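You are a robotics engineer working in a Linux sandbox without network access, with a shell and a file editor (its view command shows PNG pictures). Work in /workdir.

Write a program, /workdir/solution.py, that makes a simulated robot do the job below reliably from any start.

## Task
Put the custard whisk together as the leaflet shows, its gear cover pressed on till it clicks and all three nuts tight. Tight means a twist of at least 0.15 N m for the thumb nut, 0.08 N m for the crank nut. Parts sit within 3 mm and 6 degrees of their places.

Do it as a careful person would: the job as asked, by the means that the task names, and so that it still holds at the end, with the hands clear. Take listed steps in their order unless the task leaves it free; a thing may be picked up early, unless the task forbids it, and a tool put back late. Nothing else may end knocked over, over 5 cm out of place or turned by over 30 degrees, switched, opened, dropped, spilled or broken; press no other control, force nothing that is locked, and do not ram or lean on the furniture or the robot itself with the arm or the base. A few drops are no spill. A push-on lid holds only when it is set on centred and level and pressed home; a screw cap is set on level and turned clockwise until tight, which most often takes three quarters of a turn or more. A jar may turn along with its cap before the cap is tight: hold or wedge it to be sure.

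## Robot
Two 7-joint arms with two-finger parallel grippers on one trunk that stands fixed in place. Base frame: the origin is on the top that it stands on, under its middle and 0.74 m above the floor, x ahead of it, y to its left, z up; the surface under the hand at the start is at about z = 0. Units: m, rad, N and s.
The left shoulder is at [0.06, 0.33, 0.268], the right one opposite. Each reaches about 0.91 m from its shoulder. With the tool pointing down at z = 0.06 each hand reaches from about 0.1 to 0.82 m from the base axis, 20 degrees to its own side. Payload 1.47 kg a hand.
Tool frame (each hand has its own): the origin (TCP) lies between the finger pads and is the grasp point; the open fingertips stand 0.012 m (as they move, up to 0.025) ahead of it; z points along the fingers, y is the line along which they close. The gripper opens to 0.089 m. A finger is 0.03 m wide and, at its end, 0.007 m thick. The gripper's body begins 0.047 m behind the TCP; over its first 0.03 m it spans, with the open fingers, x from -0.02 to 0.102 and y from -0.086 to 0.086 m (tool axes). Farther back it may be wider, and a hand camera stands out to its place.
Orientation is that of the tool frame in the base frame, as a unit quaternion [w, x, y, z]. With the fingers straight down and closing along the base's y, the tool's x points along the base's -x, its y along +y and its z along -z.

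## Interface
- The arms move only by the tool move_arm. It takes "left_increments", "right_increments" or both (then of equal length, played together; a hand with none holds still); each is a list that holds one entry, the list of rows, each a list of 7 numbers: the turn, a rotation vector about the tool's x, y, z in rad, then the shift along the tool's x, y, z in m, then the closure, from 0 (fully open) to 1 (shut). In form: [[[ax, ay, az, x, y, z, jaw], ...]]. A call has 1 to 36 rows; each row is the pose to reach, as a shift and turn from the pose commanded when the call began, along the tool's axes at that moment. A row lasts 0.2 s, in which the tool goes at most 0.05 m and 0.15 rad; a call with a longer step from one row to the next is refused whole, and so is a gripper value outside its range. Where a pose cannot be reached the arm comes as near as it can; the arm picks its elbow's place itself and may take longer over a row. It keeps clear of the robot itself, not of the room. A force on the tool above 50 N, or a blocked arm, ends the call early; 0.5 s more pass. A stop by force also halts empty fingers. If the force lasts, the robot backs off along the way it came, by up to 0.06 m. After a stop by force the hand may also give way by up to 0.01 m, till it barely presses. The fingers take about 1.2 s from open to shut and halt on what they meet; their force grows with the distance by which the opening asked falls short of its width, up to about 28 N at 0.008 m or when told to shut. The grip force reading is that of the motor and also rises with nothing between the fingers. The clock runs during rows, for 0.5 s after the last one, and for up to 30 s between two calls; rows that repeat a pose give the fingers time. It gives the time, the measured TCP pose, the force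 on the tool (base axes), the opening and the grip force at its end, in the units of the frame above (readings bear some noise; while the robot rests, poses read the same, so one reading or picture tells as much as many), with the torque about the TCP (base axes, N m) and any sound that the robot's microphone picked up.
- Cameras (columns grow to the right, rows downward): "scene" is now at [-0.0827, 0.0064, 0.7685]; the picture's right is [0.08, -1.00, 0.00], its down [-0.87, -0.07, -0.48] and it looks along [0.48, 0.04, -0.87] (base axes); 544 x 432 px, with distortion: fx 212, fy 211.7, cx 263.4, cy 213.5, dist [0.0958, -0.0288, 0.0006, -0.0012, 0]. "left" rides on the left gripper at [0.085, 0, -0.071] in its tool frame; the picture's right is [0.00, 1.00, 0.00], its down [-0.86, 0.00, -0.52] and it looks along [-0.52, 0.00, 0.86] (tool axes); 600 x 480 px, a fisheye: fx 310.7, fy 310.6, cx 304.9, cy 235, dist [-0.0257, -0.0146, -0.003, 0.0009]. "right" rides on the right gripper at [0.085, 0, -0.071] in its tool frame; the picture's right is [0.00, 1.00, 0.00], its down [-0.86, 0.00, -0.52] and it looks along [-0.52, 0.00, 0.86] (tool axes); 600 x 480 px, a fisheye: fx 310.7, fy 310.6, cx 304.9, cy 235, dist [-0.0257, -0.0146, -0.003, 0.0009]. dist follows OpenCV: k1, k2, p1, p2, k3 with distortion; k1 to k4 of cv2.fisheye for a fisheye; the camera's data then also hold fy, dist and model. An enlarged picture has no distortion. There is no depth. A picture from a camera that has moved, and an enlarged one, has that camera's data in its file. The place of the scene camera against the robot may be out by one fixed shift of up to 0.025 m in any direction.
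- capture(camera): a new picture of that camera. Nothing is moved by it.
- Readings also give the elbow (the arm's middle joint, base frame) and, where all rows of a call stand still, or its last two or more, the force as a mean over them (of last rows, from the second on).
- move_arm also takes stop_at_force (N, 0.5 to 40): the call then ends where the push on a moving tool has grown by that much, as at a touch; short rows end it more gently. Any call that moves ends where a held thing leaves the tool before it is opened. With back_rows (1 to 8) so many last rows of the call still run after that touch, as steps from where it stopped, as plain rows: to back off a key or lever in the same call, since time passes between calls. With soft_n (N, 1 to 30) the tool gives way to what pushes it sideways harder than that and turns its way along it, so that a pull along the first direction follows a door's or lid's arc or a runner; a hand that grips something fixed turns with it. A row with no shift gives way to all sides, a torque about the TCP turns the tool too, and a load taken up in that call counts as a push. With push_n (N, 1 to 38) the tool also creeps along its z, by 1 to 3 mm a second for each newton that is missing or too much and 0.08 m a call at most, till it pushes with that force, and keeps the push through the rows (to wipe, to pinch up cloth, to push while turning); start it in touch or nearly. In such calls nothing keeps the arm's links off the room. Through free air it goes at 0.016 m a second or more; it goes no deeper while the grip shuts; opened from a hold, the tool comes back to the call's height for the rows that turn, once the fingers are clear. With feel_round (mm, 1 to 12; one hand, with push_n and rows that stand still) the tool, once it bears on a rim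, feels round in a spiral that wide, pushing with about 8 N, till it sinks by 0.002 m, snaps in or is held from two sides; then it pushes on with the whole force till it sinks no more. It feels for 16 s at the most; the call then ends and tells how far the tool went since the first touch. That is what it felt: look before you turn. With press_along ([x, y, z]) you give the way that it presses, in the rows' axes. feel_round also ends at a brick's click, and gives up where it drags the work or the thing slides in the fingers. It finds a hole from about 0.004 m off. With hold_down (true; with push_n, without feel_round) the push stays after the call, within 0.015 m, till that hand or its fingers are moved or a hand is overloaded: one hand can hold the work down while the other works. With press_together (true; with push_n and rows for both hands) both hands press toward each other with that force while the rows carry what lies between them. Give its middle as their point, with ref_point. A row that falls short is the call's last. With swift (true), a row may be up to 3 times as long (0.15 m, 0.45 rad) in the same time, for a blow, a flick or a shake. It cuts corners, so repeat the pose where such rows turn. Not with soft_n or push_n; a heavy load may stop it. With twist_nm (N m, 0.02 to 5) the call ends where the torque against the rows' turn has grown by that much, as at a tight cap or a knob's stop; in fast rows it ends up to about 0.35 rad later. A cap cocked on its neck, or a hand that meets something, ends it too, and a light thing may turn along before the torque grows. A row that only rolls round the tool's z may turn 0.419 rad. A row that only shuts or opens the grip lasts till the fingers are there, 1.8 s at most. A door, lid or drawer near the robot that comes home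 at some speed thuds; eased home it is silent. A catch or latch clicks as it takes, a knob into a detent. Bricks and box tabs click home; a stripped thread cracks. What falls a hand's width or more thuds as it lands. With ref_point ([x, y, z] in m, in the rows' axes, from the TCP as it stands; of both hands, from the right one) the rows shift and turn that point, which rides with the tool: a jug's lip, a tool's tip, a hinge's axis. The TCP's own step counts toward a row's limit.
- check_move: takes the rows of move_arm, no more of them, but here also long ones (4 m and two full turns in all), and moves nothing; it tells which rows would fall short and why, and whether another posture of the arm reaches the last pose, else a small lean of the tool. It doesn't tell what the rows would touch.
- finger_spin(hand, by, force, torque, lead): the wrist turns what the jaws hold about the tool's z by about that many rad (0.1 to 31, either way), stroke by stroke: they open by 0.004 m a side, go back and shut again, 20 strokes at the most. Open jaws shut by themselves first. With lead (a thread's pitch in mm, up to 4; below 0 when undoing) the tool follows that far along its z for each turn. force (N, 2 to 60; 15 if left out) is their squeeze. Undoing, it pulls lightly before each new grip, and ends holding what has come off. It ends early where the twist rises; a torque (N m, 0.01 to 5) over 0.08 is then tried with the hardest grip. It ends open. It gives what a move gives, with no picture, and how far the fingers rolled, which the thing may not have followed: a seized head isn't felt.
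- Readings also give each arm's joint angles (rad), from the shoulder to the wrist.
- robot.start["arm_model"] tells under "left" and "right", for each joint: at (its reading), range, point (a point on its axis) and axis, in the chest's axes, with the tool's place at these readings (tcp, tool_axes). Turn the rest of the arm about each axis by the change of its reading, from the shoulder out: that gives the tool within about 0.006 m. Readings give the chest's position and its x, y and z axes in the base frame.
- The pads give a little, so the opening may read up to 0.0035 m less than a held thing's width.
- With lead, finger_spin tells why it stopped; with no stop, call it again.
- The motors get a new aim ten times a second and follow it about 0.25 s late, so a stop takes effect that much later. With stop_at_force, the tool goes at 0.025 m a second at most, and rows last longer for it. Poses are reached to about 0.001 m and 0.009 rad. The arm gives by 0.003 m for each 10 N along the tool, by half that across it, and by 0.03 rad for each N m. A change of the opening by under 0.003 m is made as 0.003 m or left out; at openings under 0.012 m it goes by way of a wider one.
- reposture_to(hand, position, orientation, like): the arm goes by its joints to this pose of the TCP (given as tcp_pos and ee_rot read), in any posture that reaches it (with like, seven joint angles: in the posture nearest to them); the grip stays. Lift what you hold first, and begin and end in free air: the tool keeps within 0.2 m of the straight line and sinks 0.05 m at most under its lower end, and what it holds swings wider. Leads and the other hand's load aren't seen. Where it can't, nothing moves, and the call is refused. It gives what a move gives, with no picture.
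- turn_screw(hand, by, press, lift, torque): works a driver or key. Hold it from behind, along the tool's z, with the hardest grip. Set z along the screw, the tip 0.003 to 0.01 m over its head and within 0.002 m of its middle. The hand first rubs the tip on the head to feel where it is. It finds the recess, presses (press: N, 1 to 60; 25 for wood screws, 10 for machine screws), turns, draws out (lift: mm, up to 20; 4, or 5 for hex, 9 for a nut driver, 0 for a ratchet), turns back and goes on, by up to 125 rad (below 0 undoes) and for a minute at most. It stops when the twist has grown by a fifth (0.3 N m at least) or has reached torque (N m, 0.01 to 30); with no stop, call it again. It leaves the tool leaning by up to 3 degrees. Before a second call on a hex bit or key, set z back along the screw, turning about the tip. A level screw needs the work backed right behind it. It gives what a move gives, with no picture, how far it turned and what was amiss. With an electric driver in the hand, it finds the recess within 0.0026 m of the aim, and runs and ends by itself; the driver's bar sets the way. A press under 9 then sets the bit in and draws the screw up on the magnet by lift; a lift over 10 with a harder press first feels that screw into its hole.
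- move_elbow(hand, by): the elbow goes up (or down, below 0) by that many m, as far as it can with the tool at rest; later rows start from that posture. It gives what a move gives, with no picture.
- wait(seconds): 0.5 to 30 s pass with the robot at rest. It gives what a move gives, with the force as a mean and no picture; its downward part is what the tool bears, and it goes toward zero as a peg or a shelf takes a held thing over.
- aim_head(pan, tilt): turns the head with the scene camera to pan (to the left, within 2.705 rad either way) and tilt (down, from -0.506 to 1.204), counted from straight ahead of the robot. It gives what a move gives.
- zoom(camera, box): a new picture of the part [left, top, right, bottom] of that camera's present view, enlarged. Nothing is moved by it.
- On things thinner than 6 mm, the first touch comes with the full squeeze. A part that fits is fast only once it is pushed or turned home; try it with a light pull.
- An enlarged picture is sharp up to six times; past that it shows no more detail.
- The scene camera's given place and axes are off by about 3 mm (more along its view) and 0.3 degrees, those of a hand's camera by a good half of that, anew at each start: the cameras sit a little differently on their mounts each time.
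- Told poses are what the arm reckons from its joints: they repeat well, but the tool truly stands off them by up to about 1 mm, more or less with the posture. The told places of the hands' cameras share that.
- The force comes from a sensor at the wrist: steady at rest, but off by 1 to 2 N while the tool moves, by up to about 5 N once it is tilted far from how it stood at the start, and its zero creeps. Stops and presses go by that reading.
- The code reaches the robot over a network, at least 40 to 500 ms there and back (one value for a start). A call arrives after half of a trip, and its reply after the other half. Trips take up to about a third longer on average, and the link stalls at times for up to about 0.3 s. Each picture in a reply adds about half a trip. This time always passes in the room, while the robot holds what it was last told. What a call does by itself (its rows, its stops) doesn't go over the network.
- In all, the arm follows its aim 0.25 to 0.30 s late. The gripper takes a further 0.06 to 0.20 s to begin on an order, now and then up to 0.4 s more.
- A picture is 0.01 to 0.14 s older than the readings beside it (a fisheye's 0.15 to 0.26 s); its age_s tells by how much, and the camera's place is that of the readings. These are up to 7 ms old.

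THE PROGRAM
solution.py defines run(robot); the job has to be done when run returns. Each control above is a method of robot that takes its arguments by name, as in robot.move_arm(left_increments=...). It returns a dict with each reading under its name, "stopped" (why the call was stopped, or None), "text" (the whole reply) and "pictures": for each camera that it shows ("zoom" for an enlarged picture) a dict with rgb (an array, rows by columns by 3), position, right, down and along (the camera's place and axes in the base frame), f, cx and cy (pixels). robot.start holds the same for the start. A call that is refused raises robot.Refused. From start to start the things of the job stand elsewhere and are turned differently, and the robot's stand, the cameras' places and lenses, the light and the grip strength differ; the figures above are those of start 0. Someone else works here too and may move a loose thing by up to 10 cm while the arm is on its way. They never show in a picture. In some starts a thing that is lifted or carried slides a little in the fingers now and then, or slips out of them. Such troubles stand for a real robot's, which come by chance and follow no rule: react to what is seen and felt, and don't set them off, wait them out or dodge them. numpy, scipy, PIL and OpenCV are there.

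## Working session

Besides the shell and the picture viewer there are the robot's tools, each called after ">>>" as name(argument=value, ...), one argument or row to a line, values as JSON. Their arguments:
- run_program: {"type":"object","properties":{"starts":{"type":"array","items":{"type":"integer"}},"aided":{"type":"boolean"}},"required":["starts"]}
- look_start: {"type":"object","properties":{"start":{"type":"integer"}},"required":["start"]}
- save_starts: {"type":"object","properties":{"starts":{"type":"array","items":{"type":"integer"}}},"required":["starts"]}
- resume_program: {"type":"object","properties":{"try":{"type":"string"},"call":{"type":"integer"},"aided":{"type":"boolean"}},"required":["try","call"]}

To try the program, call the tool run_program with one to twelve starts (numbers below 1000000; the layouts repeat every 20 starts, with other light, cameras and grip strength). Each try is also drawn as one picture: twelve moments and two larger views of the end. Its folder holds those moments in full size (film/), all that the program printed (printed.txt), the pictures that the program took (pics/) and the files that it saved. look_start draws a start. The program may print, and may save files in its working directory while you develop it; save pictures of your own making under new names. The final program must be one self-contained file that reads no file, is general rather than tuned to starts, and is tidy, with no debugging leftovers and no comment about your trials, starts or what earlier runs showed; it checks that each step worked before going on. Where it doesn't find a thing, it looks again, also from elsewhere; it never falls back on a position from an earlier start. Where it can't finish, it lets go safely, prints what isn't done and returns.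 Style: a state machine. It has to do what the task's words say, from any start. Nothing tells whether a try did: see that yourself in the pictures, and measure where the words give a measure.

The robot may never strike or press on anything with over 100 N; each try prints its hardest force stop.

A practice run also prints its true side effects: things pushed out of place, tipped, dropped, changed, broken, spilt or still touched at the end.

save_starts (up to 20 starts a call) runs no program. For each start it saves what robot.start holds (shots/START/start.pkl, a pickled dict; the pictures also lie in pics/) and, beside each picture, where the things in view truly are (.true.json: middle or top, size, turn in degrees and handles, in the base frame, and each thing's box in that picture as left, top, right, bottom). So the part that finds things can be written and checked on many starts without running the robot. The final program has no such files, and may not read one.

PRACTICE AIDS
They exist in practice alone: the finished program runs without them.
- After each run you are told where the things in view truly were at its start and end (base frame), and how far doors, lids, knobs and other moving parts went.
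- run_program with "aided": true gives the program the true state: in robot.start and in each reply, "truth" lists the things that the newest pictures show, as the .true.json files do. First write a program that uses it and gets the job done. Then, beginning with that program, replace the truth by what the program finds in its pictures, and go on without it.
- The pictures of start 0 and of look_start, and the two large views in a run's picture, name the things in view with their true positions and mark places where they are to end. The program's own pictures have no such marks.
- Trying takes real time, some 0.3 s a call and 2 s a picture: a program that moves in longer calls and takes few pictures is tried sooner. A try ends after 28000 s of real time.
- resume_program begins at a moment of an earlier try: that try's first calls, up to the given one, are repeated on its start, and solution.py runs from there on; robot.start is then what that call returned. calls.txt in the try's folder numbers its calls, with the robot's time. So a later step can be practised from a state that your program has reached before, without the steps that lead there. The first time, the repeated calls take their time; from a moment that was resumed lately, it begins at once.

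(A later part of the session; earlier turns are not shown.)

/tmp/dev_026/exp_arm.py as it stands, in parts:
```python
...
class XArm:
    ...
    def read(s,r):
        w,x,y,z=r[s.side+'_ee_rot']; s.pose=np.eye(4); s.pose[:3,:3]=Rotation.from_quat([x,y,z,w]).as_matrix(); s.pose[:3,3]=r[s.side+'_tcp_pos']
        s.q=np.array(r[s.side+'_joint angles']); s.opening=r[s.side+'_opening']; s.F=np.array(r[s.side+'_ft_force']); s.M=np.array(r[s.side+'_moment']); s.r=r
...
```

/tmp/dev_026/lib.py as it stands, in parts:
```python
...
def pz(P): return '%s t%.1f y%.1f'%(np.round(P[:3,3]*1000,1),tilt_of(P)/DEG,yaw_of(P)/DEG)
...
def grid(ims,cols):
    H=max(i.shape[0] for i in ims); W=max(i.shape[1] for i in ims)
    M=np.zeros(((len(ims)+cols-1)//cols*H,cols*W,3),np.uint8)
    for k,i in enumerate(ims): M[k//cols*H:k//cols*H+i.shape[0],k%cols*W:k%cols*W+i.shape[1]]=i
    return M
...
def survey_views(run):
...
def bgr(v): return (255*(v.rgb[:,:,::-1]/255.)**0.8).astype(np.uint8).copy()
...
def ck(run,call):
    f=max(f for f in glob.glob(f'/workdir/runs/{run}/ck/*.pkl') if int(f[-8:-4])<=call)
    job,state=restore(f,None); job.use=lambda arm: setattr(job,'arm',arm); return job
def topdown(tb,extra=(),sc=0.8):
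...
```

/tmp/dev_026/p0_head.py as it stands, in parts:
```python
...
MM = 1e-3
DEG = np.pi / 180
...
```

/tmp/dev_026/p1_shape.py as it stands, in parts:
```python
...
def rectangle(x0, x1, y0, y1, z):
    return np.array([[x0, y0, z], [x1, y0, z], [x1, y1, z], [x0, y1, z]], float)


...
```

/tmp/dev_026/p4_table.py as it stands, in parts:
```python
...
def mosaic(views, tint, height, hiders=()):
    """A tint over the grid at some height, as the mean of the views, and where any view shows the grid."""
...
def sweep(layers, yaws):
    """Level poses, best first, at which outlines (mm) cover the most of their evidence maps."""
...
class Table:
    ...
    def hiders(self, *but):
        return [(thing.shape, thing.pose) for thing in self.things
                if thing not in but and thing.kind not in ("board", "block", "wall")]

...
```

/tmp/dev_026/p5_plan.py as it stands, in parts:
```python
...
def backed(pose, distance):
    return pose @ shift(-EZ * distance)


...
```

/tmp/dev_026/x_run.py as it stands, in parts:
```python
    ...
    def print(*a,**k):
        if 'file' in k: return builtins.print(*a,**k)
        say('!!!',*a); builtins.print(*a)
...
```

```bash
cd /workdir; grep -v -E 'zoom' runs/026_start72/log.txt | cut -c1-210 | sed -n '/== check beater/,$p' | head -90
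```

```text
[ 312] == check beater call 58
[ 316]    whisk [0.54] [378.2 194.6  -0.5] t0.1 y81.2
[ 316]    seated beater [0.39] [372.5 156.6  10.7] t0.1 y-129.5
[ 316]    sits [0.7 0.6 0.7] t0.1 y-0.8
[ 316] == choose beater call 59
[ 316] == look beater call 59
[ 321] #61 L 14  dt2.5 [272.6 492.6 136.8] F [-0.2 -0.5 -0.1] M [ 0.07 -0.04 -0.01] op88.8 q7 -0.53 
[ 332]    look beater [0.53] [222.3 464.8  28.8] t92.3 y46.0
[ 332] == plan beater call 62
[ 341] plan left fitting True cost 0.13 open 26  pitch -50 [286.2 530.9  35.9] t137.7 y-134.0
[ 341] == approach beater call 62
[ 353] #64 L 18  dt4.6 [304.3 550.8  66.9] F [-0.1 -0.4 -0.5] M [ 0.01  0.03 -0.02] op25.5 q7 -0.33 
[ 357]    pick beater [0.44 0.52] [222.2 465.3  28.2] t91.8 y45.5
[ 357]    moved 0.4 mm 0.6 deg
[ 357] == take beater call 65
[ 360] #66 L 5 {'stop_at_force': 8} dt3.1 [298.3 544.   56.8] F [-0.6 -0.5  0.1] M [ 0.03  0.01 -0.02] op25.5 q7 -0.33 ["stopped in row 5 (left hand): the force on the tool changed by as much as was asked; the 
[ 360] !!! beater: the left arm did not get where it was sent (stopped in row 5 (left hand): the force on the tool changed by as much as was asked; the commanded pose now lies on the row's line, as far along as
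[ 360] == recover beater call 66
[ 363] #67 wait {'seconds': 1} []
[ 367] #68 L 7 {'stop_at_force': 20} dt3.6 [317.1 563.2  86. ] F [ 0.  -0.7 -0.8] M [ 0.02  0.06 -0.06] op25.5 q7 -0.31 
[ 367] == choose beater call 68
[ 367] == look beater call 68
[ 371] #70 L 6  dt1.7 [267.7 518.  135.4] F [-0.1 -0.3 -0.4] M [ 0.03  0.   -0.01] op88.8 q7 0.68 
[ 379]    look beater [0.5] [221.2 465.6  27.9] t92.2 y45.6
[ 379] == plan beater call 71
[ 388] plan left fitting True cost 0.13 open 26  pitch -50 [285.7 531.1  35.2] t137.8 y-134.5
[ 388] == approach beater call 71
[ 400] #73 L 6 {'stop_at_force': 10} dt4.7 [304.6 549.9  65.1] F [ 0.  -0.5 -0.6] M [ 0.02  0.05 -0.05] op26.0 q7 -0.35 
[ 404]    pick beater [0.42 0.49] [221.6 465.5  27.7] t91.8 y45.5
[ 404]    moved 0.5 mm 0.4 deg
[ 404] == take beater call 74
[ 406] #75 L 5 {'stop_at_force': 8} dt2.8 [299.4 543.9  56.4] F [-0.2 -0.8  0.4] M [ 0.02  0.03 -0.04] op26.0 q7 -0.35 ["stopped in row 5 (left hand): the force on the tool changed by as much as was asked; the 
[ 406] !!! beater: the left arm did not get where it was sent (stopped in row 5 (left hand): the force on the tool changed by as much as was asked; the commanded pose now lies on the row's line, as far along as
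[ 406] == recover beater call 75
[ 410] #76 wait {'seconds': 1} []
[ 413] #77 L 7 {'stop_at_force': 20} dt2.9 [318.  563.4  86.3] F [-0.4 -0.5 -0.4] M [ 0.02 -0.01 -0.02] op26.0 q7 -0.34 
[ 413] == choose beater call 77
[ 413] == look beater call 77
[ 416] #79 L 4  dt1.2 [311.6 534.  116.8] F [-0.2  0.4 -0.5] M [-0.07  0.01  0.03] op88.8 q7 -0.31 
[ 422]    look beater [0.48] [222.1 466.1  27.6] t91.9 y45.8
[ 422] == plan beater call 80
[ 435] plan left fitting True cost 0.13 open 26  pitch -50 [286.3 531.9  35.3] t138.1 y-134.3
[ 435] == approach beater call 80
[ 444] #82 L 4 {'stop_at_force': 10} dt2.9 [305.2 550.7  64.7] F [-0.2 -0.7 -0.4] M [ 0.06  0.   -0.06] op26.0 q7 -0.34 
[ 447]    pick beater [0.42 0.45] [222.  465.9  27.4] t91.6 y45.5
[ 447]    moved 0.5 mm 0.3 deg
[ 447] == take beater call 83
[ 450] #84 L 5 {'stop_at_force': 8} dt2.4 [299.6 544.8  56.8] F [ 0.3 -1.3  0.5] M [ 0.01  0.03 -0.07] op26.0 q7 -0.35 ["stopped in row 5 (left hand): the force on the tool changed by as much as was asked; the 
[ 450] !!! beater: the left arm did not get where it was sent (stopped in row 5 (left hand): the force on the tool changed by as much as was asked; the commanded pose now lies on the row's line, as far along as
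[ 450] == recover beater call 84
[ 453] #85 wait {'seconds': 1} []
[ 455] #86 L 7 {'stop_at_force': 20} dt2.8 [318.1 564.1  85.9] F [-0.2 -0.6 -0.2] M [ 0.05  0.01 -0.05] op26.0 q7 -0.33 
[ 455] == choose beater call 86
[ 455] == look beater call 86
[ 463] #88 L 17  dt4.5 [247.6 518.8 135.3] F [ 0.1 -0.6  0. ] M [0.1  0.01 0.  ] op88.8 q7 0.54 
[ 479]    look beater [0.39] [221.4 465.4  27.1] t90.1 y46.5
[ 479] == plan beater call 89
[ 493] plan left fitting True cost 0.13 open 26  pitch -50 [284.5 531.8  37.8] t139.9 y-133.5
[ 493] == approach beater call 89
[ 511] #91 L 17  dt3.8 [302.9 550.7  68.2] F [ 0.1 -0.5 -0.6] M [ 0.03  0.04 -0.05] op25.5 q7 -0.34 
[ 514]    pick beater [0.44 0.38] [221.5 465.9  27.6] t91.8 y45.5
[ 514]    moved 2.6 mm 1.9 deg
[ 514] == take beater call 92
[ 517] #93 L 5 {'stop_at_force': 8} dt2.9 [297.6 545.   56.5] F [ 0.  -0.6  0.4] M [ 0.05  0.05 -0.07] op25.5 q7 -0.37 ["stopped in row 5 (left hand): the force on the tool changed by as much as was asked; the 
[ 517] !!! beater: the left arm did not get where it was sent (stopped in row 5 (left hand): the force on the tool changed by as much as was asked; the commanded pose now lies on the row's line, as far along as
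[ 517] == recover beater call 93
[ 520] #94 wait {'seconds': 1} []
[ 522] #95 L 7 {'stop_at_force': 20} dt2.3 [315.9 562.8  86.7] F [-0.2 -0.6 -0.9] M [ 0.01  0.05 -0.05] op25.5 q7 -0.35 
[ 522] == choose beater call 95
[ 522] == look beater call 95
[ 526] #97 L 9  dt2.1 [257.5 565.4 116.4] F [ 0.2 -0.5 -0.7] M [ 0.01  0.02 -0.02] op88.8 q7 0.06 
[ 533]    look beater [0.51] [221.1 466.1  28. ] t92.2 y44.7
[ 533] == plan beater call 98
[ 544] plan left fitting True cost 0.13 open 26  pitch -50 [286.3 531.   35.4] t137.8 y-135.2
[ 544] == approach beater call 98
[ 553] #100 L 9  dt2.3 [305.4 548.9  65.2] F [ 0.1 -0.8 -0.6] M [ 0.06  0.06 -0.08] op26.3 q7 -0.37 
[ 556]    pick beater [0.46 0.5 ] [221.5 465.9  27.7] t91.8 y45.2
[ 556]    moved 0.3 mm 0.6 deg
[ 556] == take beater call 101
[ 559] #102 L 5 {'stop_at_force': 8} dt3.1 [299.4 543.6  56.8] F [-0.5 -0.9  0.8] M [ 0.03  0.01 -0.05] op26.3 q7 -0.35 ["stopped in row 5 (left hand): the force on the tool changed by as much as was asked; the
[ 559] !!! beater: the left arm did not get where it was sent (stopped in row 5 (left hand): the force on the tool changed by as much as was asked; the commanded pose now lies on the row's line, as far along as
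[ 559] == recover beater call 102
[ 564] #103 wait {'seconds': 1} []
[ 568] #104 L 7 {'stop_at_force': 20} dt3.6 [318.  562.4  86.4] F [ 0.2 -0.7 -0.4] M [ 0.06  0.05 -0.07] op26.3 q7 -0.34 
[ 568] == choose beater call 104
[ 568] == look beater call 104
[ 575] #106 L 20  dt4.8 [289.2 447.3 152.7] F [-0.1 -0.7  0. ] M [ 0.09 -0.02 -0.04] op88.8 q7 -0.55 
[ 577] #107 L 3  dt1.3 [288.6 447.5 116.8] F [ 0.2 -0.8 -0.2] M [ 0.11  0.03 -0.01] op88.8 q7 -0.51 
[ 583]    look beater [0.53] [221.7 464.3  27.7] t91.6 y45.8
[ 583] == plan beater call 108
```

```bash
cd /workdir; cat > /tmp/t72.py <<'E'
exec(open('/workdir/dev/lib.py').read())
job=ck('026_start72',65); th=job.thing; tb=job.table
for t in tb.things: print(t.kind,pz(t.pose),'%.2f'%t.score)
g=th.pose@job.grasp.pose
im=topdown(tb,[(backed(g,25*MM),job.grasp.opening)])
V=survey_views('026_start72')
b=cv2.resize(bgr(V[1]),None,fx=0.6,fy=0.6)
cv2.imwrite('/workdir/v/a.png',grid([im[:,:640],b[:640,:760]],2))
E
OMP_NUM_THREADS=1 python3 /tmp/t72.py; cat dev/p4_table.py
```

```text
arm base [ 59.9 330.1   0. ] t0.0 y0.0 1.00
arm base [  59.9 -329.9    0. ] t0.0 y0.0 1.00
mast [0. 0. 0.] t0.0 y0.0 1.00
leaflet [530.6 191.1   0.3] t0.3 y-2.8 1.00
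wall [730.6   0.    0. ] t0.0 y0.0 1.00
jar [378.2 194.6  -0.5] t0.1 y81.2 1.00
board [367.5 -74.2  -0.5] t0.1 y0.0 1.00
board [367.5 -74.2  -0.5] t0.1 y0.0 1.00
block [ 417.4 -136.7    9.3] t0.1 y179.8 1.00
bridge [435.4 458.4   8.7] t0.2 y72.3 0.61
large gear [215.  123.9   0.9] t1.1 y-138.7 0.39
cover [248.4 -10.4  10. ] t0.6 y91.2 0.69
crank [ 251.5 -260.2    1.7] t0.9 y38.9 0.60
crank nut [ 337.3 -198.9   12.3] t7.9 y-172.1 0.61
thumb nut [248.  239.2  -0.6] t3.2 y-2.3 0.66
thumb nut [242.7 460.5  11.2] t89.1 y178.0 0.59
beater [222.2 465.3  28.2] t91.8 y45.5 0.40
small gear [326.4 -19.5  11.5] t3.5 y12.7 0.47
small gear [ 500.3 -244.9    1.6] t2.7 y141.9 0.38
beater [372.5 157.6  10. ] t0.1 y-128.8 0.48
# ---------------------------------------------------------------------------------------------
# What is known of the table, and finding things on it
# ---------------------------------------------------------------------------------------------

CELL = 3 * MM
GRID = np.dstack([*np.meshgrid(np.arange(-0.06, 0.75, CELL), np.arange(-0.66, 0.72, CELL), indexing="ij"), np.zeros((270, 460))])
LEVEL = ((30 * MM, 30 * MM, 0.7 * MM), (0.2 * DEG, 0.2 * DEG, 10 * DEG))


@dataclass(eq=False)
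class Thing:
    kind: str
    pose: np.ndarray
    score: float = 1.0
    seat: np.ndarray = None
    looks: list = field(default_factory=list)

    @property
    def shape(self):
        return SHAPES[self.kind]

    @property
    def middle(self):
        return apply(self.pose, self.shape.middle)

    @property
    def corners(self):
        return apply(self.pose, self.shape.corners)


def mosaic(views, tint, height, hiders=()):
    """A tint over the grid at some height, as the mean of the views, and where any view shows the grid."""
    total, weight = np.zeros((2, *GRID.shape[:2]), np.float32)
    for view in views:
        pixels, depth = view.project(GRID + EZ * height)
        pixels = np.where(depth[..., None] > 0.01, pixels, -9).astype(np.float32)
        free = 1 - cv2.dilate(view.silhouette([*view.blockers, *hiders]), np.ones((9, 9))).astype(np.float32)
        seen = cv2.remap(free, pixels, None, cv2.INTER_NEAREST)
        seen *= (unit(view.eye - GRID)[..., 2] ** 8).astype(np.float32)
        total += seen * cv2.remap(view.tint(tint), pixels, None, cv2.INTER_LINEAR)
        weight += seen
    return total / (weight + 1e-9), weight > 0


def sweep(layers, yaws):
    """Level poses, best first, at which outlines (mm) cover the most of their evidence maps."""
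    reach = int(max(np.abs(outline).max() for _, outlines in layers for outline, _ in outlines) * 1.42 * MM / CELL) + 1
    best, best_yaw = np.full(GRID.shape[:2], -np.inf), np.zeros(GRID.shape[:2])
    for yaw in yaws:
        score = 0
        for evidence, outlines in layers:
            kernel = np.zeros((2 * reach + 1,) * 2, np.float32)
            for outline, weight in outlines:
                cv2.fillConvexPoly(kernel, (apply(spin(yaw), outline)[:, 1::-1] * MM / CELL + reach + 0.5).astype(np.int32), weight)
            score = score + cv2.filter2D(evidence, -1, kernel, borderType=cv2.BORDER_CONSTANT)
        best_yaw[score > best] = yaw
        best = np.maximum(best, score)
    return [shift(GRID[cell]) @ spin(best_yaw[cell]) for cell in peaks(best, 0.12, 0)]


def peaks(score, apart, least):
    size = 2 * int(apart / CELL) + 1
    cells = np.argwhere((score > least) & (score >= cv2.dilate(score, np.ones((size, size)))))
    return sorted(map(tuple, cells), key=lambda cell: -score[cell])


def matches(kind, site, floor, view, slack, keep):
    """The poses near a site, lying on that floor, whose edges best match the view."""
    shape = SHAPES[kind]
    cell = max(shape.radius / 42, 0.6 * MM)
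    span = int(slack / cell)
    size = 2 * (int(1.25 * shape.radius / cell) + span + 2)
    local = view.aimed(site, size / 2 * cell, size)
    tensor = cv2.GaussianBlur(local.tensor(0.7), (0, 0), 0.6)
    strengths = [np.maximum(edge_strength(tensor, np.cos(a), np.sin(a)), 0) for a in np.arange(12) * np.pi / 12]
    clear = [cv2.GaussianBlur(cv2.dilate(s / (s + 0.03), np.ones((3, 3))), (0, 0), 0.8) for s in strengths]
    windows = np.lib.stride_tricks.sliding_window_view(np.float32(clear), (2 * span + 1,) * 2, (1, 2))
    found = []
    for rest in KINDS[kind].rests:
        height = floor - apply(rest, shape.corners - shape.middle)[:, 2].min()
        middle = local.on_plane(local.centre, height)
        points, tangents, weights = shape.template(unit(view.eye - middle) @ rest[:3, :3])
        pixels, normals, _ = edge_normals(local, middle + apply(rest, points), apply(rest, tangents))
        columns, rows = np.clip(np.rint(pixels).astype(int) - span, 0, size - 2 * span - 1).T
        bins = np.rint(np.arctan2(normals[:, 1], normals[:, 0]) * 12 / np.pi).astype(int) % 12
        score = np.tensordot(np.float32(weights), windows[bins, rows, columns], 1)
        row, column = np.unravel_index(score.argmax(), score.shape)
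        middle = local.on_plane(local.centre + [column - span, row - span], height)
        found.append((score.max(), shift(middle) @ rest @ shift(-shape.middle)))
    chosen = []
    for _, pose in sorted(found, key=lambda item: -item[0]):
        if all(angle_between(pose[:3, 2], other[:3, 2]) > 12 * DEG
               or norm(apply(pose, shape.middle) - apply(other, shape.middle)) > 6 * MM for other in chosen):
            chosen.append(pose)
        if len(chosen) == keep:
            break
    return chosen


def tint_share(kind, pose, view):
    """How well the colours inside a part's outline suit it, from 0 to 1."""
    shape = SHAPES[kind]
    pixels = view.project(apply(pose, shape.core))[0]
    columns, rows = pixels[view.sees(apply(pose, shape.core))].astype(int).T
    if len(rows) == 0:
        return 0.0
    if kind == "beater":
        return 1 - float(np.mean(view.tint("red")[rows, columns]))
    return float(view.tint("ivory" if kind == "small gear" else KINDS[kind].tint)[rows, columns].mean())


class Table:
    def __init__(self, arms):
        self.things = [Thing("arm base", shift(arm.kinematics.shoulder * [1, 1, 0])) for arm in arms]
        self.things.append(Thing("mast", np.eye(4)))
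        self.gone = []

    def forget(self, thing):
        """A thing is not there after all; what looks like it at that place is to be doubted."""
        self.things.remove(thing)
        self.gone.append(thing)

    def all(self, *kinds):
        return [thing for thing in self.things if thing.kind in kinds]

    def but(self, one):
        return [thing for thing in self.things if thing is not one]

    def loose(self, *kinds):
        return [thing for thing in self.all(*kinds) if thing.seat is None]

    def hiders(self, *but):
        return [(thing.shape, thing.pose) for thing in self.things
                if thing not in but and thing.kind not in ("board", "block", "wall")]

    @property
    def jar(self):
        return self.all("jar")[0]

    @property
    def fitted(self):
        return [thing for thing in self.things if thing.seat is not None]

    def move_jar(self, pose):
        self.jar.pose = pose
        for thing in self.fitted:
            thing.pose = pose @ thing.seat

    def whisk(self):
        """The jar and what is mounted on it, as one shape."""
        return joined([(self.jar.shape, np.eye(4)), *((thing.shape, thing.seat) for thing in self.fitted
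                                                      if thing.kind in ("bridge", "thumb nut", "cover"))])

    def levelled(self, kind, pose):
        """The pose made exactly level, if the part lies flat as nearly as can be seen."""
        shape = SHAPES[kind]
        up = EZ * np.sign(pose[2, 2])
        if angle_between(pose[:3, 2], up) * np.ptp(shape.corners[:, :2], axis=0).max() > 2.5 * MM:
            return pose
        middle = apply(pose, shape.middle)
        return shift(middle) @ turn(swing(pose[:3, 2], up)) @ shift(-middle) @ pose

    def floor(self, point):
        """The height of the table or board under a point."""
        boards = [board for board in self.all("board", "block") if (np.abs(
            apply(inverse(board.pose), point) - board.shape.middle) < board.shape.corners.max(0))[:2].all()]
        return max([board.corners[:, 2].max() for board in boards], default=0.0)

    def find_fixtures(self, views):
        if not self.all("leaflet"):
            self.find_leaflet(views)
        self.find_jar(views)
        if not self.all("block"):
            self.things = [thing for thing in self.things if thing.kind != "board"]
            self.find_boards(views)

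    def best_level(self, kind, shape, poses, views, reach, least):
        """The best fit of a shape that stands level, from any of these poses."""
        views = [view.behind(self.hiders(*self.all(kind), *self.fitted)) for view in views]
        fits = [fit_edges(shape, pose, facing(views, shape, pose, 3), reach, LEVEL, play=MM) for pose in poses]
        fit = max(fits, key=lambda fit: fit.score, default=None)
        if fit is None or fit.score < least:
            raise Trouble(f"the {kind} is not to be seen")
        note(kind, fit)  # DEV
        return fit.pose

    def add_level(self, kind, poses, views, reach, least):
        self.things.append(Thing(kind, self.best_level(kind, SHAPES[kind], poses, views, reach, least)))
        return self.things[-1]

    def find_leaflet(self, views):
        """By its two red drawings of the finished whisk, and the print above them."""
        layers = []
        for height, y0, y1 in ((42, -176, -72), (58, -27, 71)):
            x = height / np.tan(62 * DEG)
            layers.append((mosaic(views, "red", height * MM, self.hiders())[0],
                           [(rectangle(x - 24, x + 24, y0 - 20, y1 + 20, 0), -0.5), (rectangle(x - 9, x + 9, y0, y1, 0), 1)]))
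        layers.append((mosaic(views, "busy", 0.115, self.hiders())[0], [(rectangle(50, 72, -200, 200, 0), 0.25)]))
        poses = [pose @ spin(yaw * DEG) for pose in sweep(layers, np.arange(-12, 13, 2) * DEG)[:2] for yaw in (-2, 2)]
        leaflet = self.add_level("leaflet", poses, views, 10 * MM, 0.12)
        self.things.append(Thing("wall", shift(EX * (leaflet.pose[0, 3] + 0.2))))

    def find_jar(self, views):
        """By its red rim and lugs, and the bridge once that is on."""
        red, _ = mosaic(views, "red", LUG_TOP * MM, self.hiders(*self.all("jar"), *self.fitted))
        outlines = [(circle(112, 0), -0.3), (rectangle(-102, 102, -14, 14, 0), 1), (circle(71, 0), 1), (circle(60, 0), -0.5)]
        outlines += [(rectangle(-105, 105, -29, 29, 0), 1) for thing in self.fitted if thing.kind == "bridge"]
        poses = sweep([(red, outlines)], np.arange(0, 180, 5) * DEG)[:2]
        if not self.all("jar"):
            self.add_level("jar", poses, views, 8 * MM, 0.15)
            return
        before = yaw_of(self.jar.pose)
        poses = [placed(spin(before + wrap(yaw_of(pose) - before, np.pi)), pose[:3, 3]) for pose in poses]
        self.move_jar(self.best_level("jar", self.whisk(), [self.jar.pose, *poses], views, 8 * MM, 0.15))

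    def find_boards(self, views):
        wood, seen = mosaic(views, "wood", 10 * MM, self.hiders())
        outlines = [(rectangle(-135, 135, -150, 150, 0), -1), (rectangle(-120, 120, -135, 135, 0), 1)]
        poses = sweep([(wood - 0.3 * seen, outlines)], np.arange(-90, 90, 3) * DEG)
        boards = [self.add_level("board", poses[k:k + 1], views, 8 * MM, 0.1) for k in (0, 1)]
        self.add_level("block", [board.pose @ spin(yaw) @ shift([-0.05, 0.06, 0.01]) for board in boards
                                 for yaw in (0, np.pi)], views, 3 * MM, 0.05)

    def measure(self, kind, pose, views, reach, *but):
        """A loose part's fit in the views, scored by its edges and its colour."""
        shape = SHAPES[kind]
        views = facing([view.behind(self.hiders(*but)) for view in views], shape, pose, 2)
        sure_of_depth = len(views) > 1 or norm(views[0].eye - pose[:3, 3]) < 0.3
        fit = fit_edges(shape, pose, views, reach, ((6 * MM, 6 * MM, 6 * MM if sure_of_depth else MM), 15 * DEG),
                        play=0.7 * MM, most=400)
        fit.scores *= min(1.0, 0.3 + 1.1 * max(tint_share(kind, fit.pose, view) for view in views))
        fit.scores *= min(1.0, max(share_seen(shape, fit.pose, view) for view in views) / 0.7)
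        fit.scores *= 1.0 if apply(fit.pose, shape.corners)[:, 2].min() > -9 * MM else 0.5
        return fit

    def identify(self, kind, site, views, tries, *but):
        """Fits of a part of this kind near a site, however it lies; the best comes first."""
        shape = SHAPES[kind]
        view = facing([view.behind(self.hiders(*but)) for view in views], shape, shift(site - shape.middle), 1)[0]
        poses = matches(kind, site, min(self.floor(site), 10 * MM), view, KINDS[kind].slack, tries)
        fits = [self.measure(kind, pose, views, 2.5 * MM + shape.radius / 20, *but) for pose in poses]
        return sorted(fits, key=lambda fit: -fit.support)

    def examine(self, thing, view):
        """The best fit of a part in a picture from close by; middling fits are jolted, lest they be stuck."""
        def refined(pose):
            return self.measure(kind, self.measure(kind, pose, [view], 3 * MM, thing).pose, [view], 1.2 * MM, thing)

        kind, middle, chance = thing.kind, shift(thing.shape.middle), np.random.default_rng(0)
        found = self.identify(kind, thing.middle, [view], 40 if "nut" in kind else 16, thing)[:5]
        fits = [refined(thing.pose), max((refined(fit.pose) for fit in found), key=lambda fit: fit.support)]
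        for k in (0, 1) * (30 if kind == "beater" else 6):
            if not 0.6 * KINDS[kind].sure < max(fit.score for fit in fits) < KINDS[kind].sure + 0.1:
                break
            jolt = shift(chance.normal(0, 2 * MM, 3)) @ turn(chance.normal(0, (5 * DEG, 5 * DEG, 25 * DEG)))
            fits[k] = max(fits[k], refined(fits[k].pose @ middle @ jolt @ inverse(middle)), key=lambda fit: fit.score)
        return max(fits, key=lambda fit: fit.support)

    def find(self, kind, views, least=0.1, near=None):
        """Looks for the missing parts of a kind, everywhere or near a point, and adds those that it finds."""
        traits = KINDS[kind]
        missing = traits.count - len(self.all(kind))
        if not missing:
            return
        height = 25 * MM if kind in ("beater", "crank", "cover") else 18 * MM
        evidence, _ = mosaic(views, traits.tint, height, self.hiders())
        x, y = self.all("leaflet")[0].pose[:2, 3]
        evidence[(GRID[..., 0] > x + 0.2) | (np.abs(GRID[..., 1] - y) > 0.6)] = 0
        if near is not None:
            evidence[np.linalg.norm((GRID - near)[..., :2], axis=2) > 0.16 + SHAPES[kind].radius] = 0
        evidence = cv2.GaussianBlur(evidence, (0, 0), traits.spread / CELL)
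        cells = peaks(evidence, 1.5 * traits.spread, 0.04)[:missing + (4 if traits.tint == "busy" else 2)]
        fits = [self.identify(kind, GRID[cell] + EZ * height, views, 4)[0] for cell in cells]
        for fit in fits:
            fit.scores *= 0.7 ** sum(thing.kind == kind and norm(apply(fit.pose, thing.shape.middle) - thing.middle) < 25 * MM
                                     for thing in self.gone)
        for fit in sorted(fits, key=lambda fit: -fit.score):
            thing = Thing(kind, fit.pose, fit.score)
            note(kind, fit)  # DEV
            if fit.score > least and len(self.all(kind)) < traits.count and all(
                    norm(thing.middle - other.middle) > 20 * MM for other in self.all(kind)):
                self.things.append(thing)


def keyed(kind, pose, view, turns, play=0.3 * MM):
    """The fit of a part's square or hexagon, from whichever of these turns (degrees) suits the view best."""
    return max((fit_edges(KEYS[kind], pose @ spin(angle * DEG), [view], 3 * play, (play, (0.1 * DEG, 0.1 * DEG, 3 * DEG)),
                          pose[:3, :3], most=200) for angle in turns), key=lambda fit: fit.score)


def phased(kind, pose, view):
    """A gear looks the same turned by a tooth, but for its key: the pose turned so that this fits too."""
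    pitch = {"small gear": 30, "large gear": 20}.get(kind)
    if pitch is None:
        return pose
    turned = rotvec_of(inverse(pose) @ keyed(kind, pose, view, (0, pitch, -pitch)).pose)[2]
    return pose @ spin(round(turned / DEG / pitch) * pitch * DEG)


def share_seen(shape, pose, view):
    return float(view.sees(apply(pose, shape.points[::max(1, len(shape.points) // 40)])).mean())


def facing(views, shape, pose, count):
    """The views that show a thing best."""
    merits = [share_seen(shape, pose, view) ** 2 / norm(apply(pose, shape.middle) - view.eye) for view in views]
    order = np.argsort(merits)[::-1][:count]
    return [views[k] for k in order if merits[k] >= 0.25 * merits[order[0]]]


def note(*a): pass  # DEV
```

View /workdir/v/a.png

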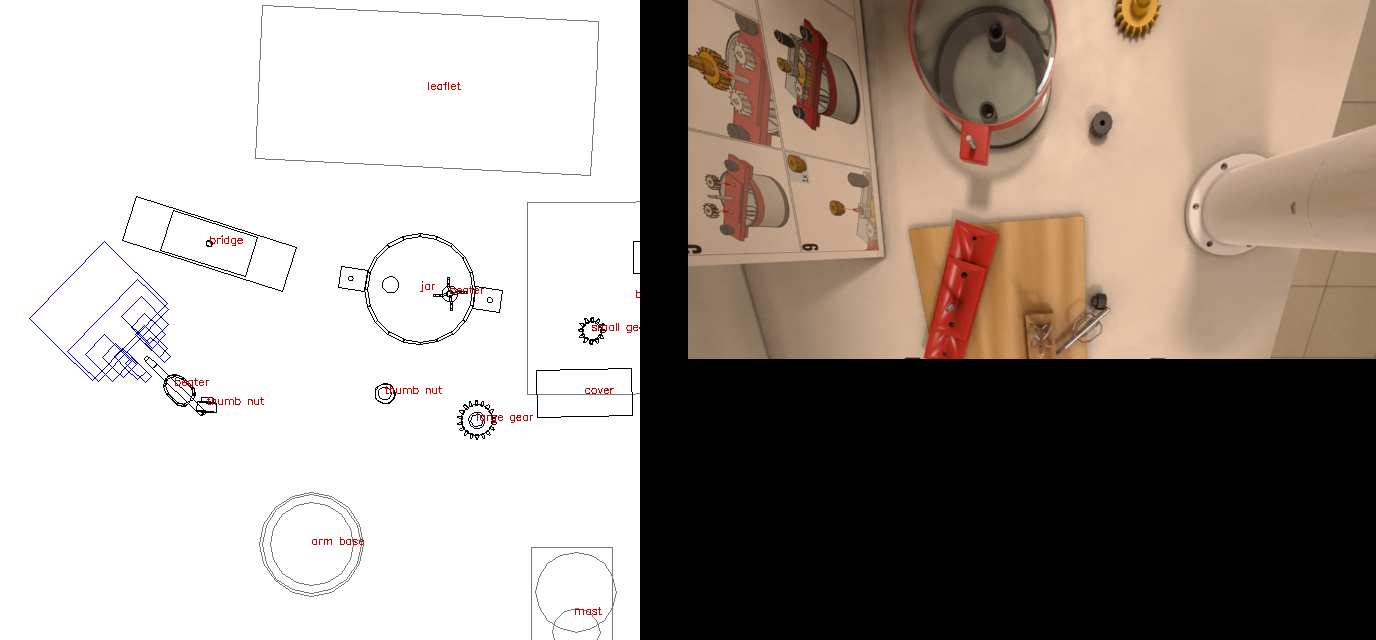

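```bash
cd /workdir; cat > /tmp/t72.py <<'E'
exec(open('/workdir/dev/lib.py').read())
job=ck('026_start72',65); tb=job.table
tb.things=[t for t in tb.things if t.kind in('arm base','mast','leaflet','wall','jar')]
V=survey_views('026_start72')
wood, seen = mosaic(V, "wood", 10 * MM, tb.hiders())
outlines = [(rectangle(-135, 135, -150, 150, 0), -1), (rectangle(-120, 120, -135, 135, 0), 1)]
for p in sweep([(wood - 0.3 * seen, outlines)], np.arange(-90, 90, 3) * DEG): print(pz(p))
im=np.dstack([wood*255,wood*255,seen*80+wood*175]).astype(np.uint8)[::-1,::-1]
ims=[cv2.resize(bgr(v),None,fx=0.35,fy=0.35) for v in V]
cv2.imwrite('/workdir/v/a.png',grid([cv2.resize(im,None,fx=2,fy=2),grid(ims,2)],1))
E
OMP_NUM_THREADS=1 python3 /tmp/t72.py; grep -n -A32 'def tint' dev/p2_vision.py; grep -n -B2 -A12 'def table_colour' dev/p2_vision.py; grep -E ' (board|block) ' runs/02[56]*/log.txt | cut -c1-150
```

```text
[369. -75.   0.] t0.0 y0.0
[369. 486.   0.] t0.0 y6.0
[648. 264.   0.] t0.0 y-3.0
70:    def tint(self, name):
71-        """From 0 to 1, where the picture has this colour; busy is where edges run in all directions."""
72-        if name not in self.maps:
73-            warm, cool, light = self.chroma()
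74-            warm, cool = warm - self.white[0], cool - self.white[1]
75-            per_mm = MM * self.focal / self.eye[2]
76-            small = cv2.resize(light, None, fx=0.25 / per_mm, fy=0.25 / per_mm, interpolation=cv2.INTER_AREA)
77-            low, high = (cv2.resize(cv2.morphologyEx(small, way, np.ones((11, 11))), light.shape[::-1])
78-                         for way in (cv2.MORPH_OPEN, cv2.MORPH_CLOSE))
79-            glare = light > np.maximum(np.log(232), low + 0.12)
80-            light -= high
81-            red = warm > 0.7
82-            yellow = ~red & (cool < np.clip(-0.3 - 2 * warm, -0.9, -0.3)) | glare
83-            dark = (light < -0.7) & (cool > -0.2) & (warm < 0.2)
84-            tensor = self.tensor(1.1)
85-            tensor = tensor / (tensor[..., :1] + tensor[..., 2:] + 0.045 ** 2)
86-            xx, xy, yy = cv2.split(cv2.GaussianBlur(tensor, (0, 0), min(3 * per_mm, 8)))
87-            tints = {"red": red, "yellow": yellow, "dark": dark, "blue": ~dark & (cool - warm > 0.08),
88-                     "ivory": (light > -0.4) & (np.abs(warm) < 0.1) & (np.abs(cool) < 0.15),
89-                     "wood": ~red & ~yellow & (warm > 0.1) & (cool < -0.2),
90-                     "busy": np.clip(5 * (xx + yy - np.hypot(xx - yy, 2 * xy)) - 0.15, 0, 1)}
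91-            self.maps.update({key: tint.astype(np.float32) for key, tint in tints.items()})
92-        return self.maps[name]
93-
94-    def aimed(self, point, reach, size):
95-        """The part of the picture round a point, as a camera aimed at that point would take it."""
96-        camera = placed(turn(swing(self.camera[:3, 2], point - self.eye)) @ self.camera, self.eye)
97-        view = View(None, camera, size / 2 * norm(point - self.eye) / reach, [size / 2] * 2, self.blockers, self.white)
98-        grid = np.dstack(np.meshgrid(np.arange(size), np.arange(size)))
99-        pixels = self.project(self.eye + view.ray(grid))[0].astype(np.float32)
100-        shrink = np.linalg.norm(pixels[size // 2, size // 2 + 1] - pixels[size // 2, size // 2])
101-        rgb = cv2.GaussianBlur(self.rgb, (0, 0), max(0.4 * shrink, 0.3))
102-        view.rgb = cv2.remap(rgb, pixels, None, cv2.INTER_LINEAR, borderMode=cv2.BORDER_REPLICATE)
224-
225-
226:def table_colour(views):
227-    """The bare table's chroma: that of the bluer half of what the views show of the work area."""
228-    samples = []
229-    for view in views:
230-        pixels = view.project(GRID[::3, ::3].reshape(-1, 3))[0]
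231-        columns, rows = pixels[view.inside(pixels)].astype(int).T
232-        samples.append(np.c_[tuple(plane[rows, columns] for plane in view.chroma()[:2])])
233-    samples = np.vstack(samples)
234-    return np.median(samples[samples[:, 1] > np.percentile(samples[:, 1], 45)], axis=0)
235-
236-
runs/025_start60/log.txt:[  83]    board [0.65 0.63] [ 296.4 -234.8   -0.8] t0.1 y13.8
runs/025_start60/log.txt:[  83]    board [0.59 0.62 0.53] [317.  322.8  -0.7] t0.2 y0.1
runs/025_start60/log.txt:[  84]    block [0.3  0.25] [265.3 382.2   9.5] t0.2 y0.9
runs/025_start61/log.txt:[  76]    board [0.65 0.6 ] [266.4 397.   -0.2] t0.2 y0.8
runs/025_start61/log.txt:[  76]    board [0.67 0.65] [ 270.4 -172.7    0.4] t0.1 y0.1
runs/025_start61/log.txt:[  77]    block [0.27 0.3 ] [215.7 455.3  10. ] t0.2 y-0.6
runs/025_start62/log.txt:[  91]    board [0.69 0.67 0.54] [ 359.2 -225.9   -1.4] t0.1 y1.1
runs/025_start62/log.txt:[  91]    board [0.56 0.51 0.65] [364.9 338.8  -1.1] t0.1 y1.4
runs/025_start62/log.txt:[  93]    block [0.48 0.39] [313.3 397.2   9.5] t0.1 y1.2
runs/025_start65/log.txt:[  89]    board [0.57 0.58] [334.  468.8  -0.7] t0.2 y4.0
runs/025_start65/log.txt:[  89]    board [0.7  0.63] [369.4 -77.7  -0.7] t0.1 y0.1
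runs/025_start65/log.txt:[  91]    block [0.37 0.57] [279.  523.7   9.5] t0.4 y4.1
runs/025_start68/log.txt:[  73]    board [0.61 0.62 0.62] [ 365.9 -182.9   -0.5] t0.1 y3.3
runs/025_start68/log.txt:[  73]    board [0.6  0.58] [367.4 377.9  -1. ] t0.0 y-0.0
runs/025_start68/log.txt:[  74]    block [0.41 0.37] [317.3 438.5   9.2] t0.1 y-0.1
runs/025_start77/log.txt:[  70]    board [0.59 0.61 0.61] [ 307.4 -217.3   -0.9] t0.2 y-2.8
runs/025_start77/log.txt:[  70]    board [0.52 0.72 0.62] [307.  317.   -0.6] t0.1 y-1.8
runs/025_start77/log.txt:[  70]    block [0.33 0.36] [259.  376.3  10.4] t0.0 y-2.0
runs/025_start79/log.txt:[  86]    board [0.75 0.73] [ 359.1 -273.5   -0.8] t0.1 y1.1
runs/025_start79/log.txt:[  86]    board [0.58 0.7 ] [356.6 292.1  -1.1] t0.2 y8.5
runs/025_start79/log.txt:[  88]    block [0.5  0.32 0.53] [297.7 345.6   9. ] t0.2 y8.4
runs/025_start87/log.txt:[  86]    board [0.7  0.55 0.63] [330.7 331.5  -0.8] t0.1 y-1.3
runs/025_start87/log.txt:[  86]    board [0.67 0.64 0.63] [ 382.5 -212.9    0.3] t0.2 y0.0
runs/025_start87/log.txt:[  87]    block [0.4  0.37] [280.6 391.4   9.4] t0.3 y-1.2
runs/026_start63/log.txt:[  74]    board [0.57 0.64] [368.4 373.4  -0.1] t0.0 y0.1
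runs/026_start63/log.txt:[  75]    board [0.59 0.5 ] [ 367.8 -175.2   -1.4] t0.2 y0.1
runs/026_start63/log.txt:[  76]    block [0.53 0.46] [318.  433.1   9.8] t0.0 y-0.2
runs/026_start64/log.txt:[  83]    board [0.69 0.71] [ 367.6 -175.9   -0.9] t0.2 y-0.0
runs/026_start64/log.txt:[  83]    board [0.69 0.71] [ 367.6 -175.9   -0.9] t0.2 y-0.0
runs/026_start64/log.txt:[  84]    block [0.18 0.18] [ 416.8 -239.     9.6] t0.2 y-179.8
runs/026_start66/log.txt:[  73]    board [0.68 0.73] [ 350.8 -274.6   -0.8] t0.1 y1.1
runs/026_start66/log.txt:[  73]    board [0.52 0.67] [353.6 295.1  -1.2] t0.2 y8.4
runs/026_start66/log.txt:[  74]    block [0.45 0.33 0.53] [294.5 345.6   8.7] t0.3 y8.3
runs/026_start69/log.txt:[  81]    board [0.67 0.57] [ 367.2 -252.5    0.2] t0.0 y-2.2
runs/026_start69/log.txt:[  81]    board [0.63 0.58 0.6 ] [362.3 354.9  -0.1] t0.2 y-0.0
runs/026_start69/log.txt:[  83]    block [0.51 0.42] [312.1 412.3  10.7] t0.2 y-0.1
runs/026_start72/log.txt:[  87]    board [0.69 0.72] [367.5 -74.2  -0.5] t0.1 y0.0
runs/026_start72/log.txt:[  87]    board [0.69 0.72] [367.5 -74.2  -0.5] t0.1 y0.0
runs/026_start72/log.txt:[  89]    block [0.2  0.13] [ 417.4 -136.7    9.3] t0.1 y179.8
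runs/026_start85/log.txt:[  82]    board [0.45 0.62] [333.3 469.9  -0.8] t0.1 y4.1
runs/026_start85/log.txt:[  83]    board [0.66 0.7 ] [366.8 -73.9  -1.5] t0.1 y-0.1
runs/026_start85/log.txt:[  83]    block [0.36 0.57] [278.2 528.5   9.2] t0.3 y4.2
runs/026_start93/log.txt:[  83]    board [0.5  0.59 0.45] [ 260.3 -222.1   -0. ] t0.2 y-1.1
runs/026_start93/log.txt:[  84]    board [0.55 0.57 0.55] [269.4 324.4   0.2] t0.3 y0.0
runs/026_start93/log.txt:[  85]    block [0.33 0.35] [219.5 383.4  11. ] t0.2 y-0.8
runs/026_start94/log.txt:[  72]    board [0.62 0.58] [368.8 376.9  -1.2] t0.2 y0.1
runs/026_start94/log.txt:[  72]    board [0.68 0.57] [ 368.4 -168.3   -1.4] t0.1 y-2.9
runs/026_start94/log.txt:[  72]    block [0.62 0.51] [318.3 435.    8.6] t0.2 y0.0
```

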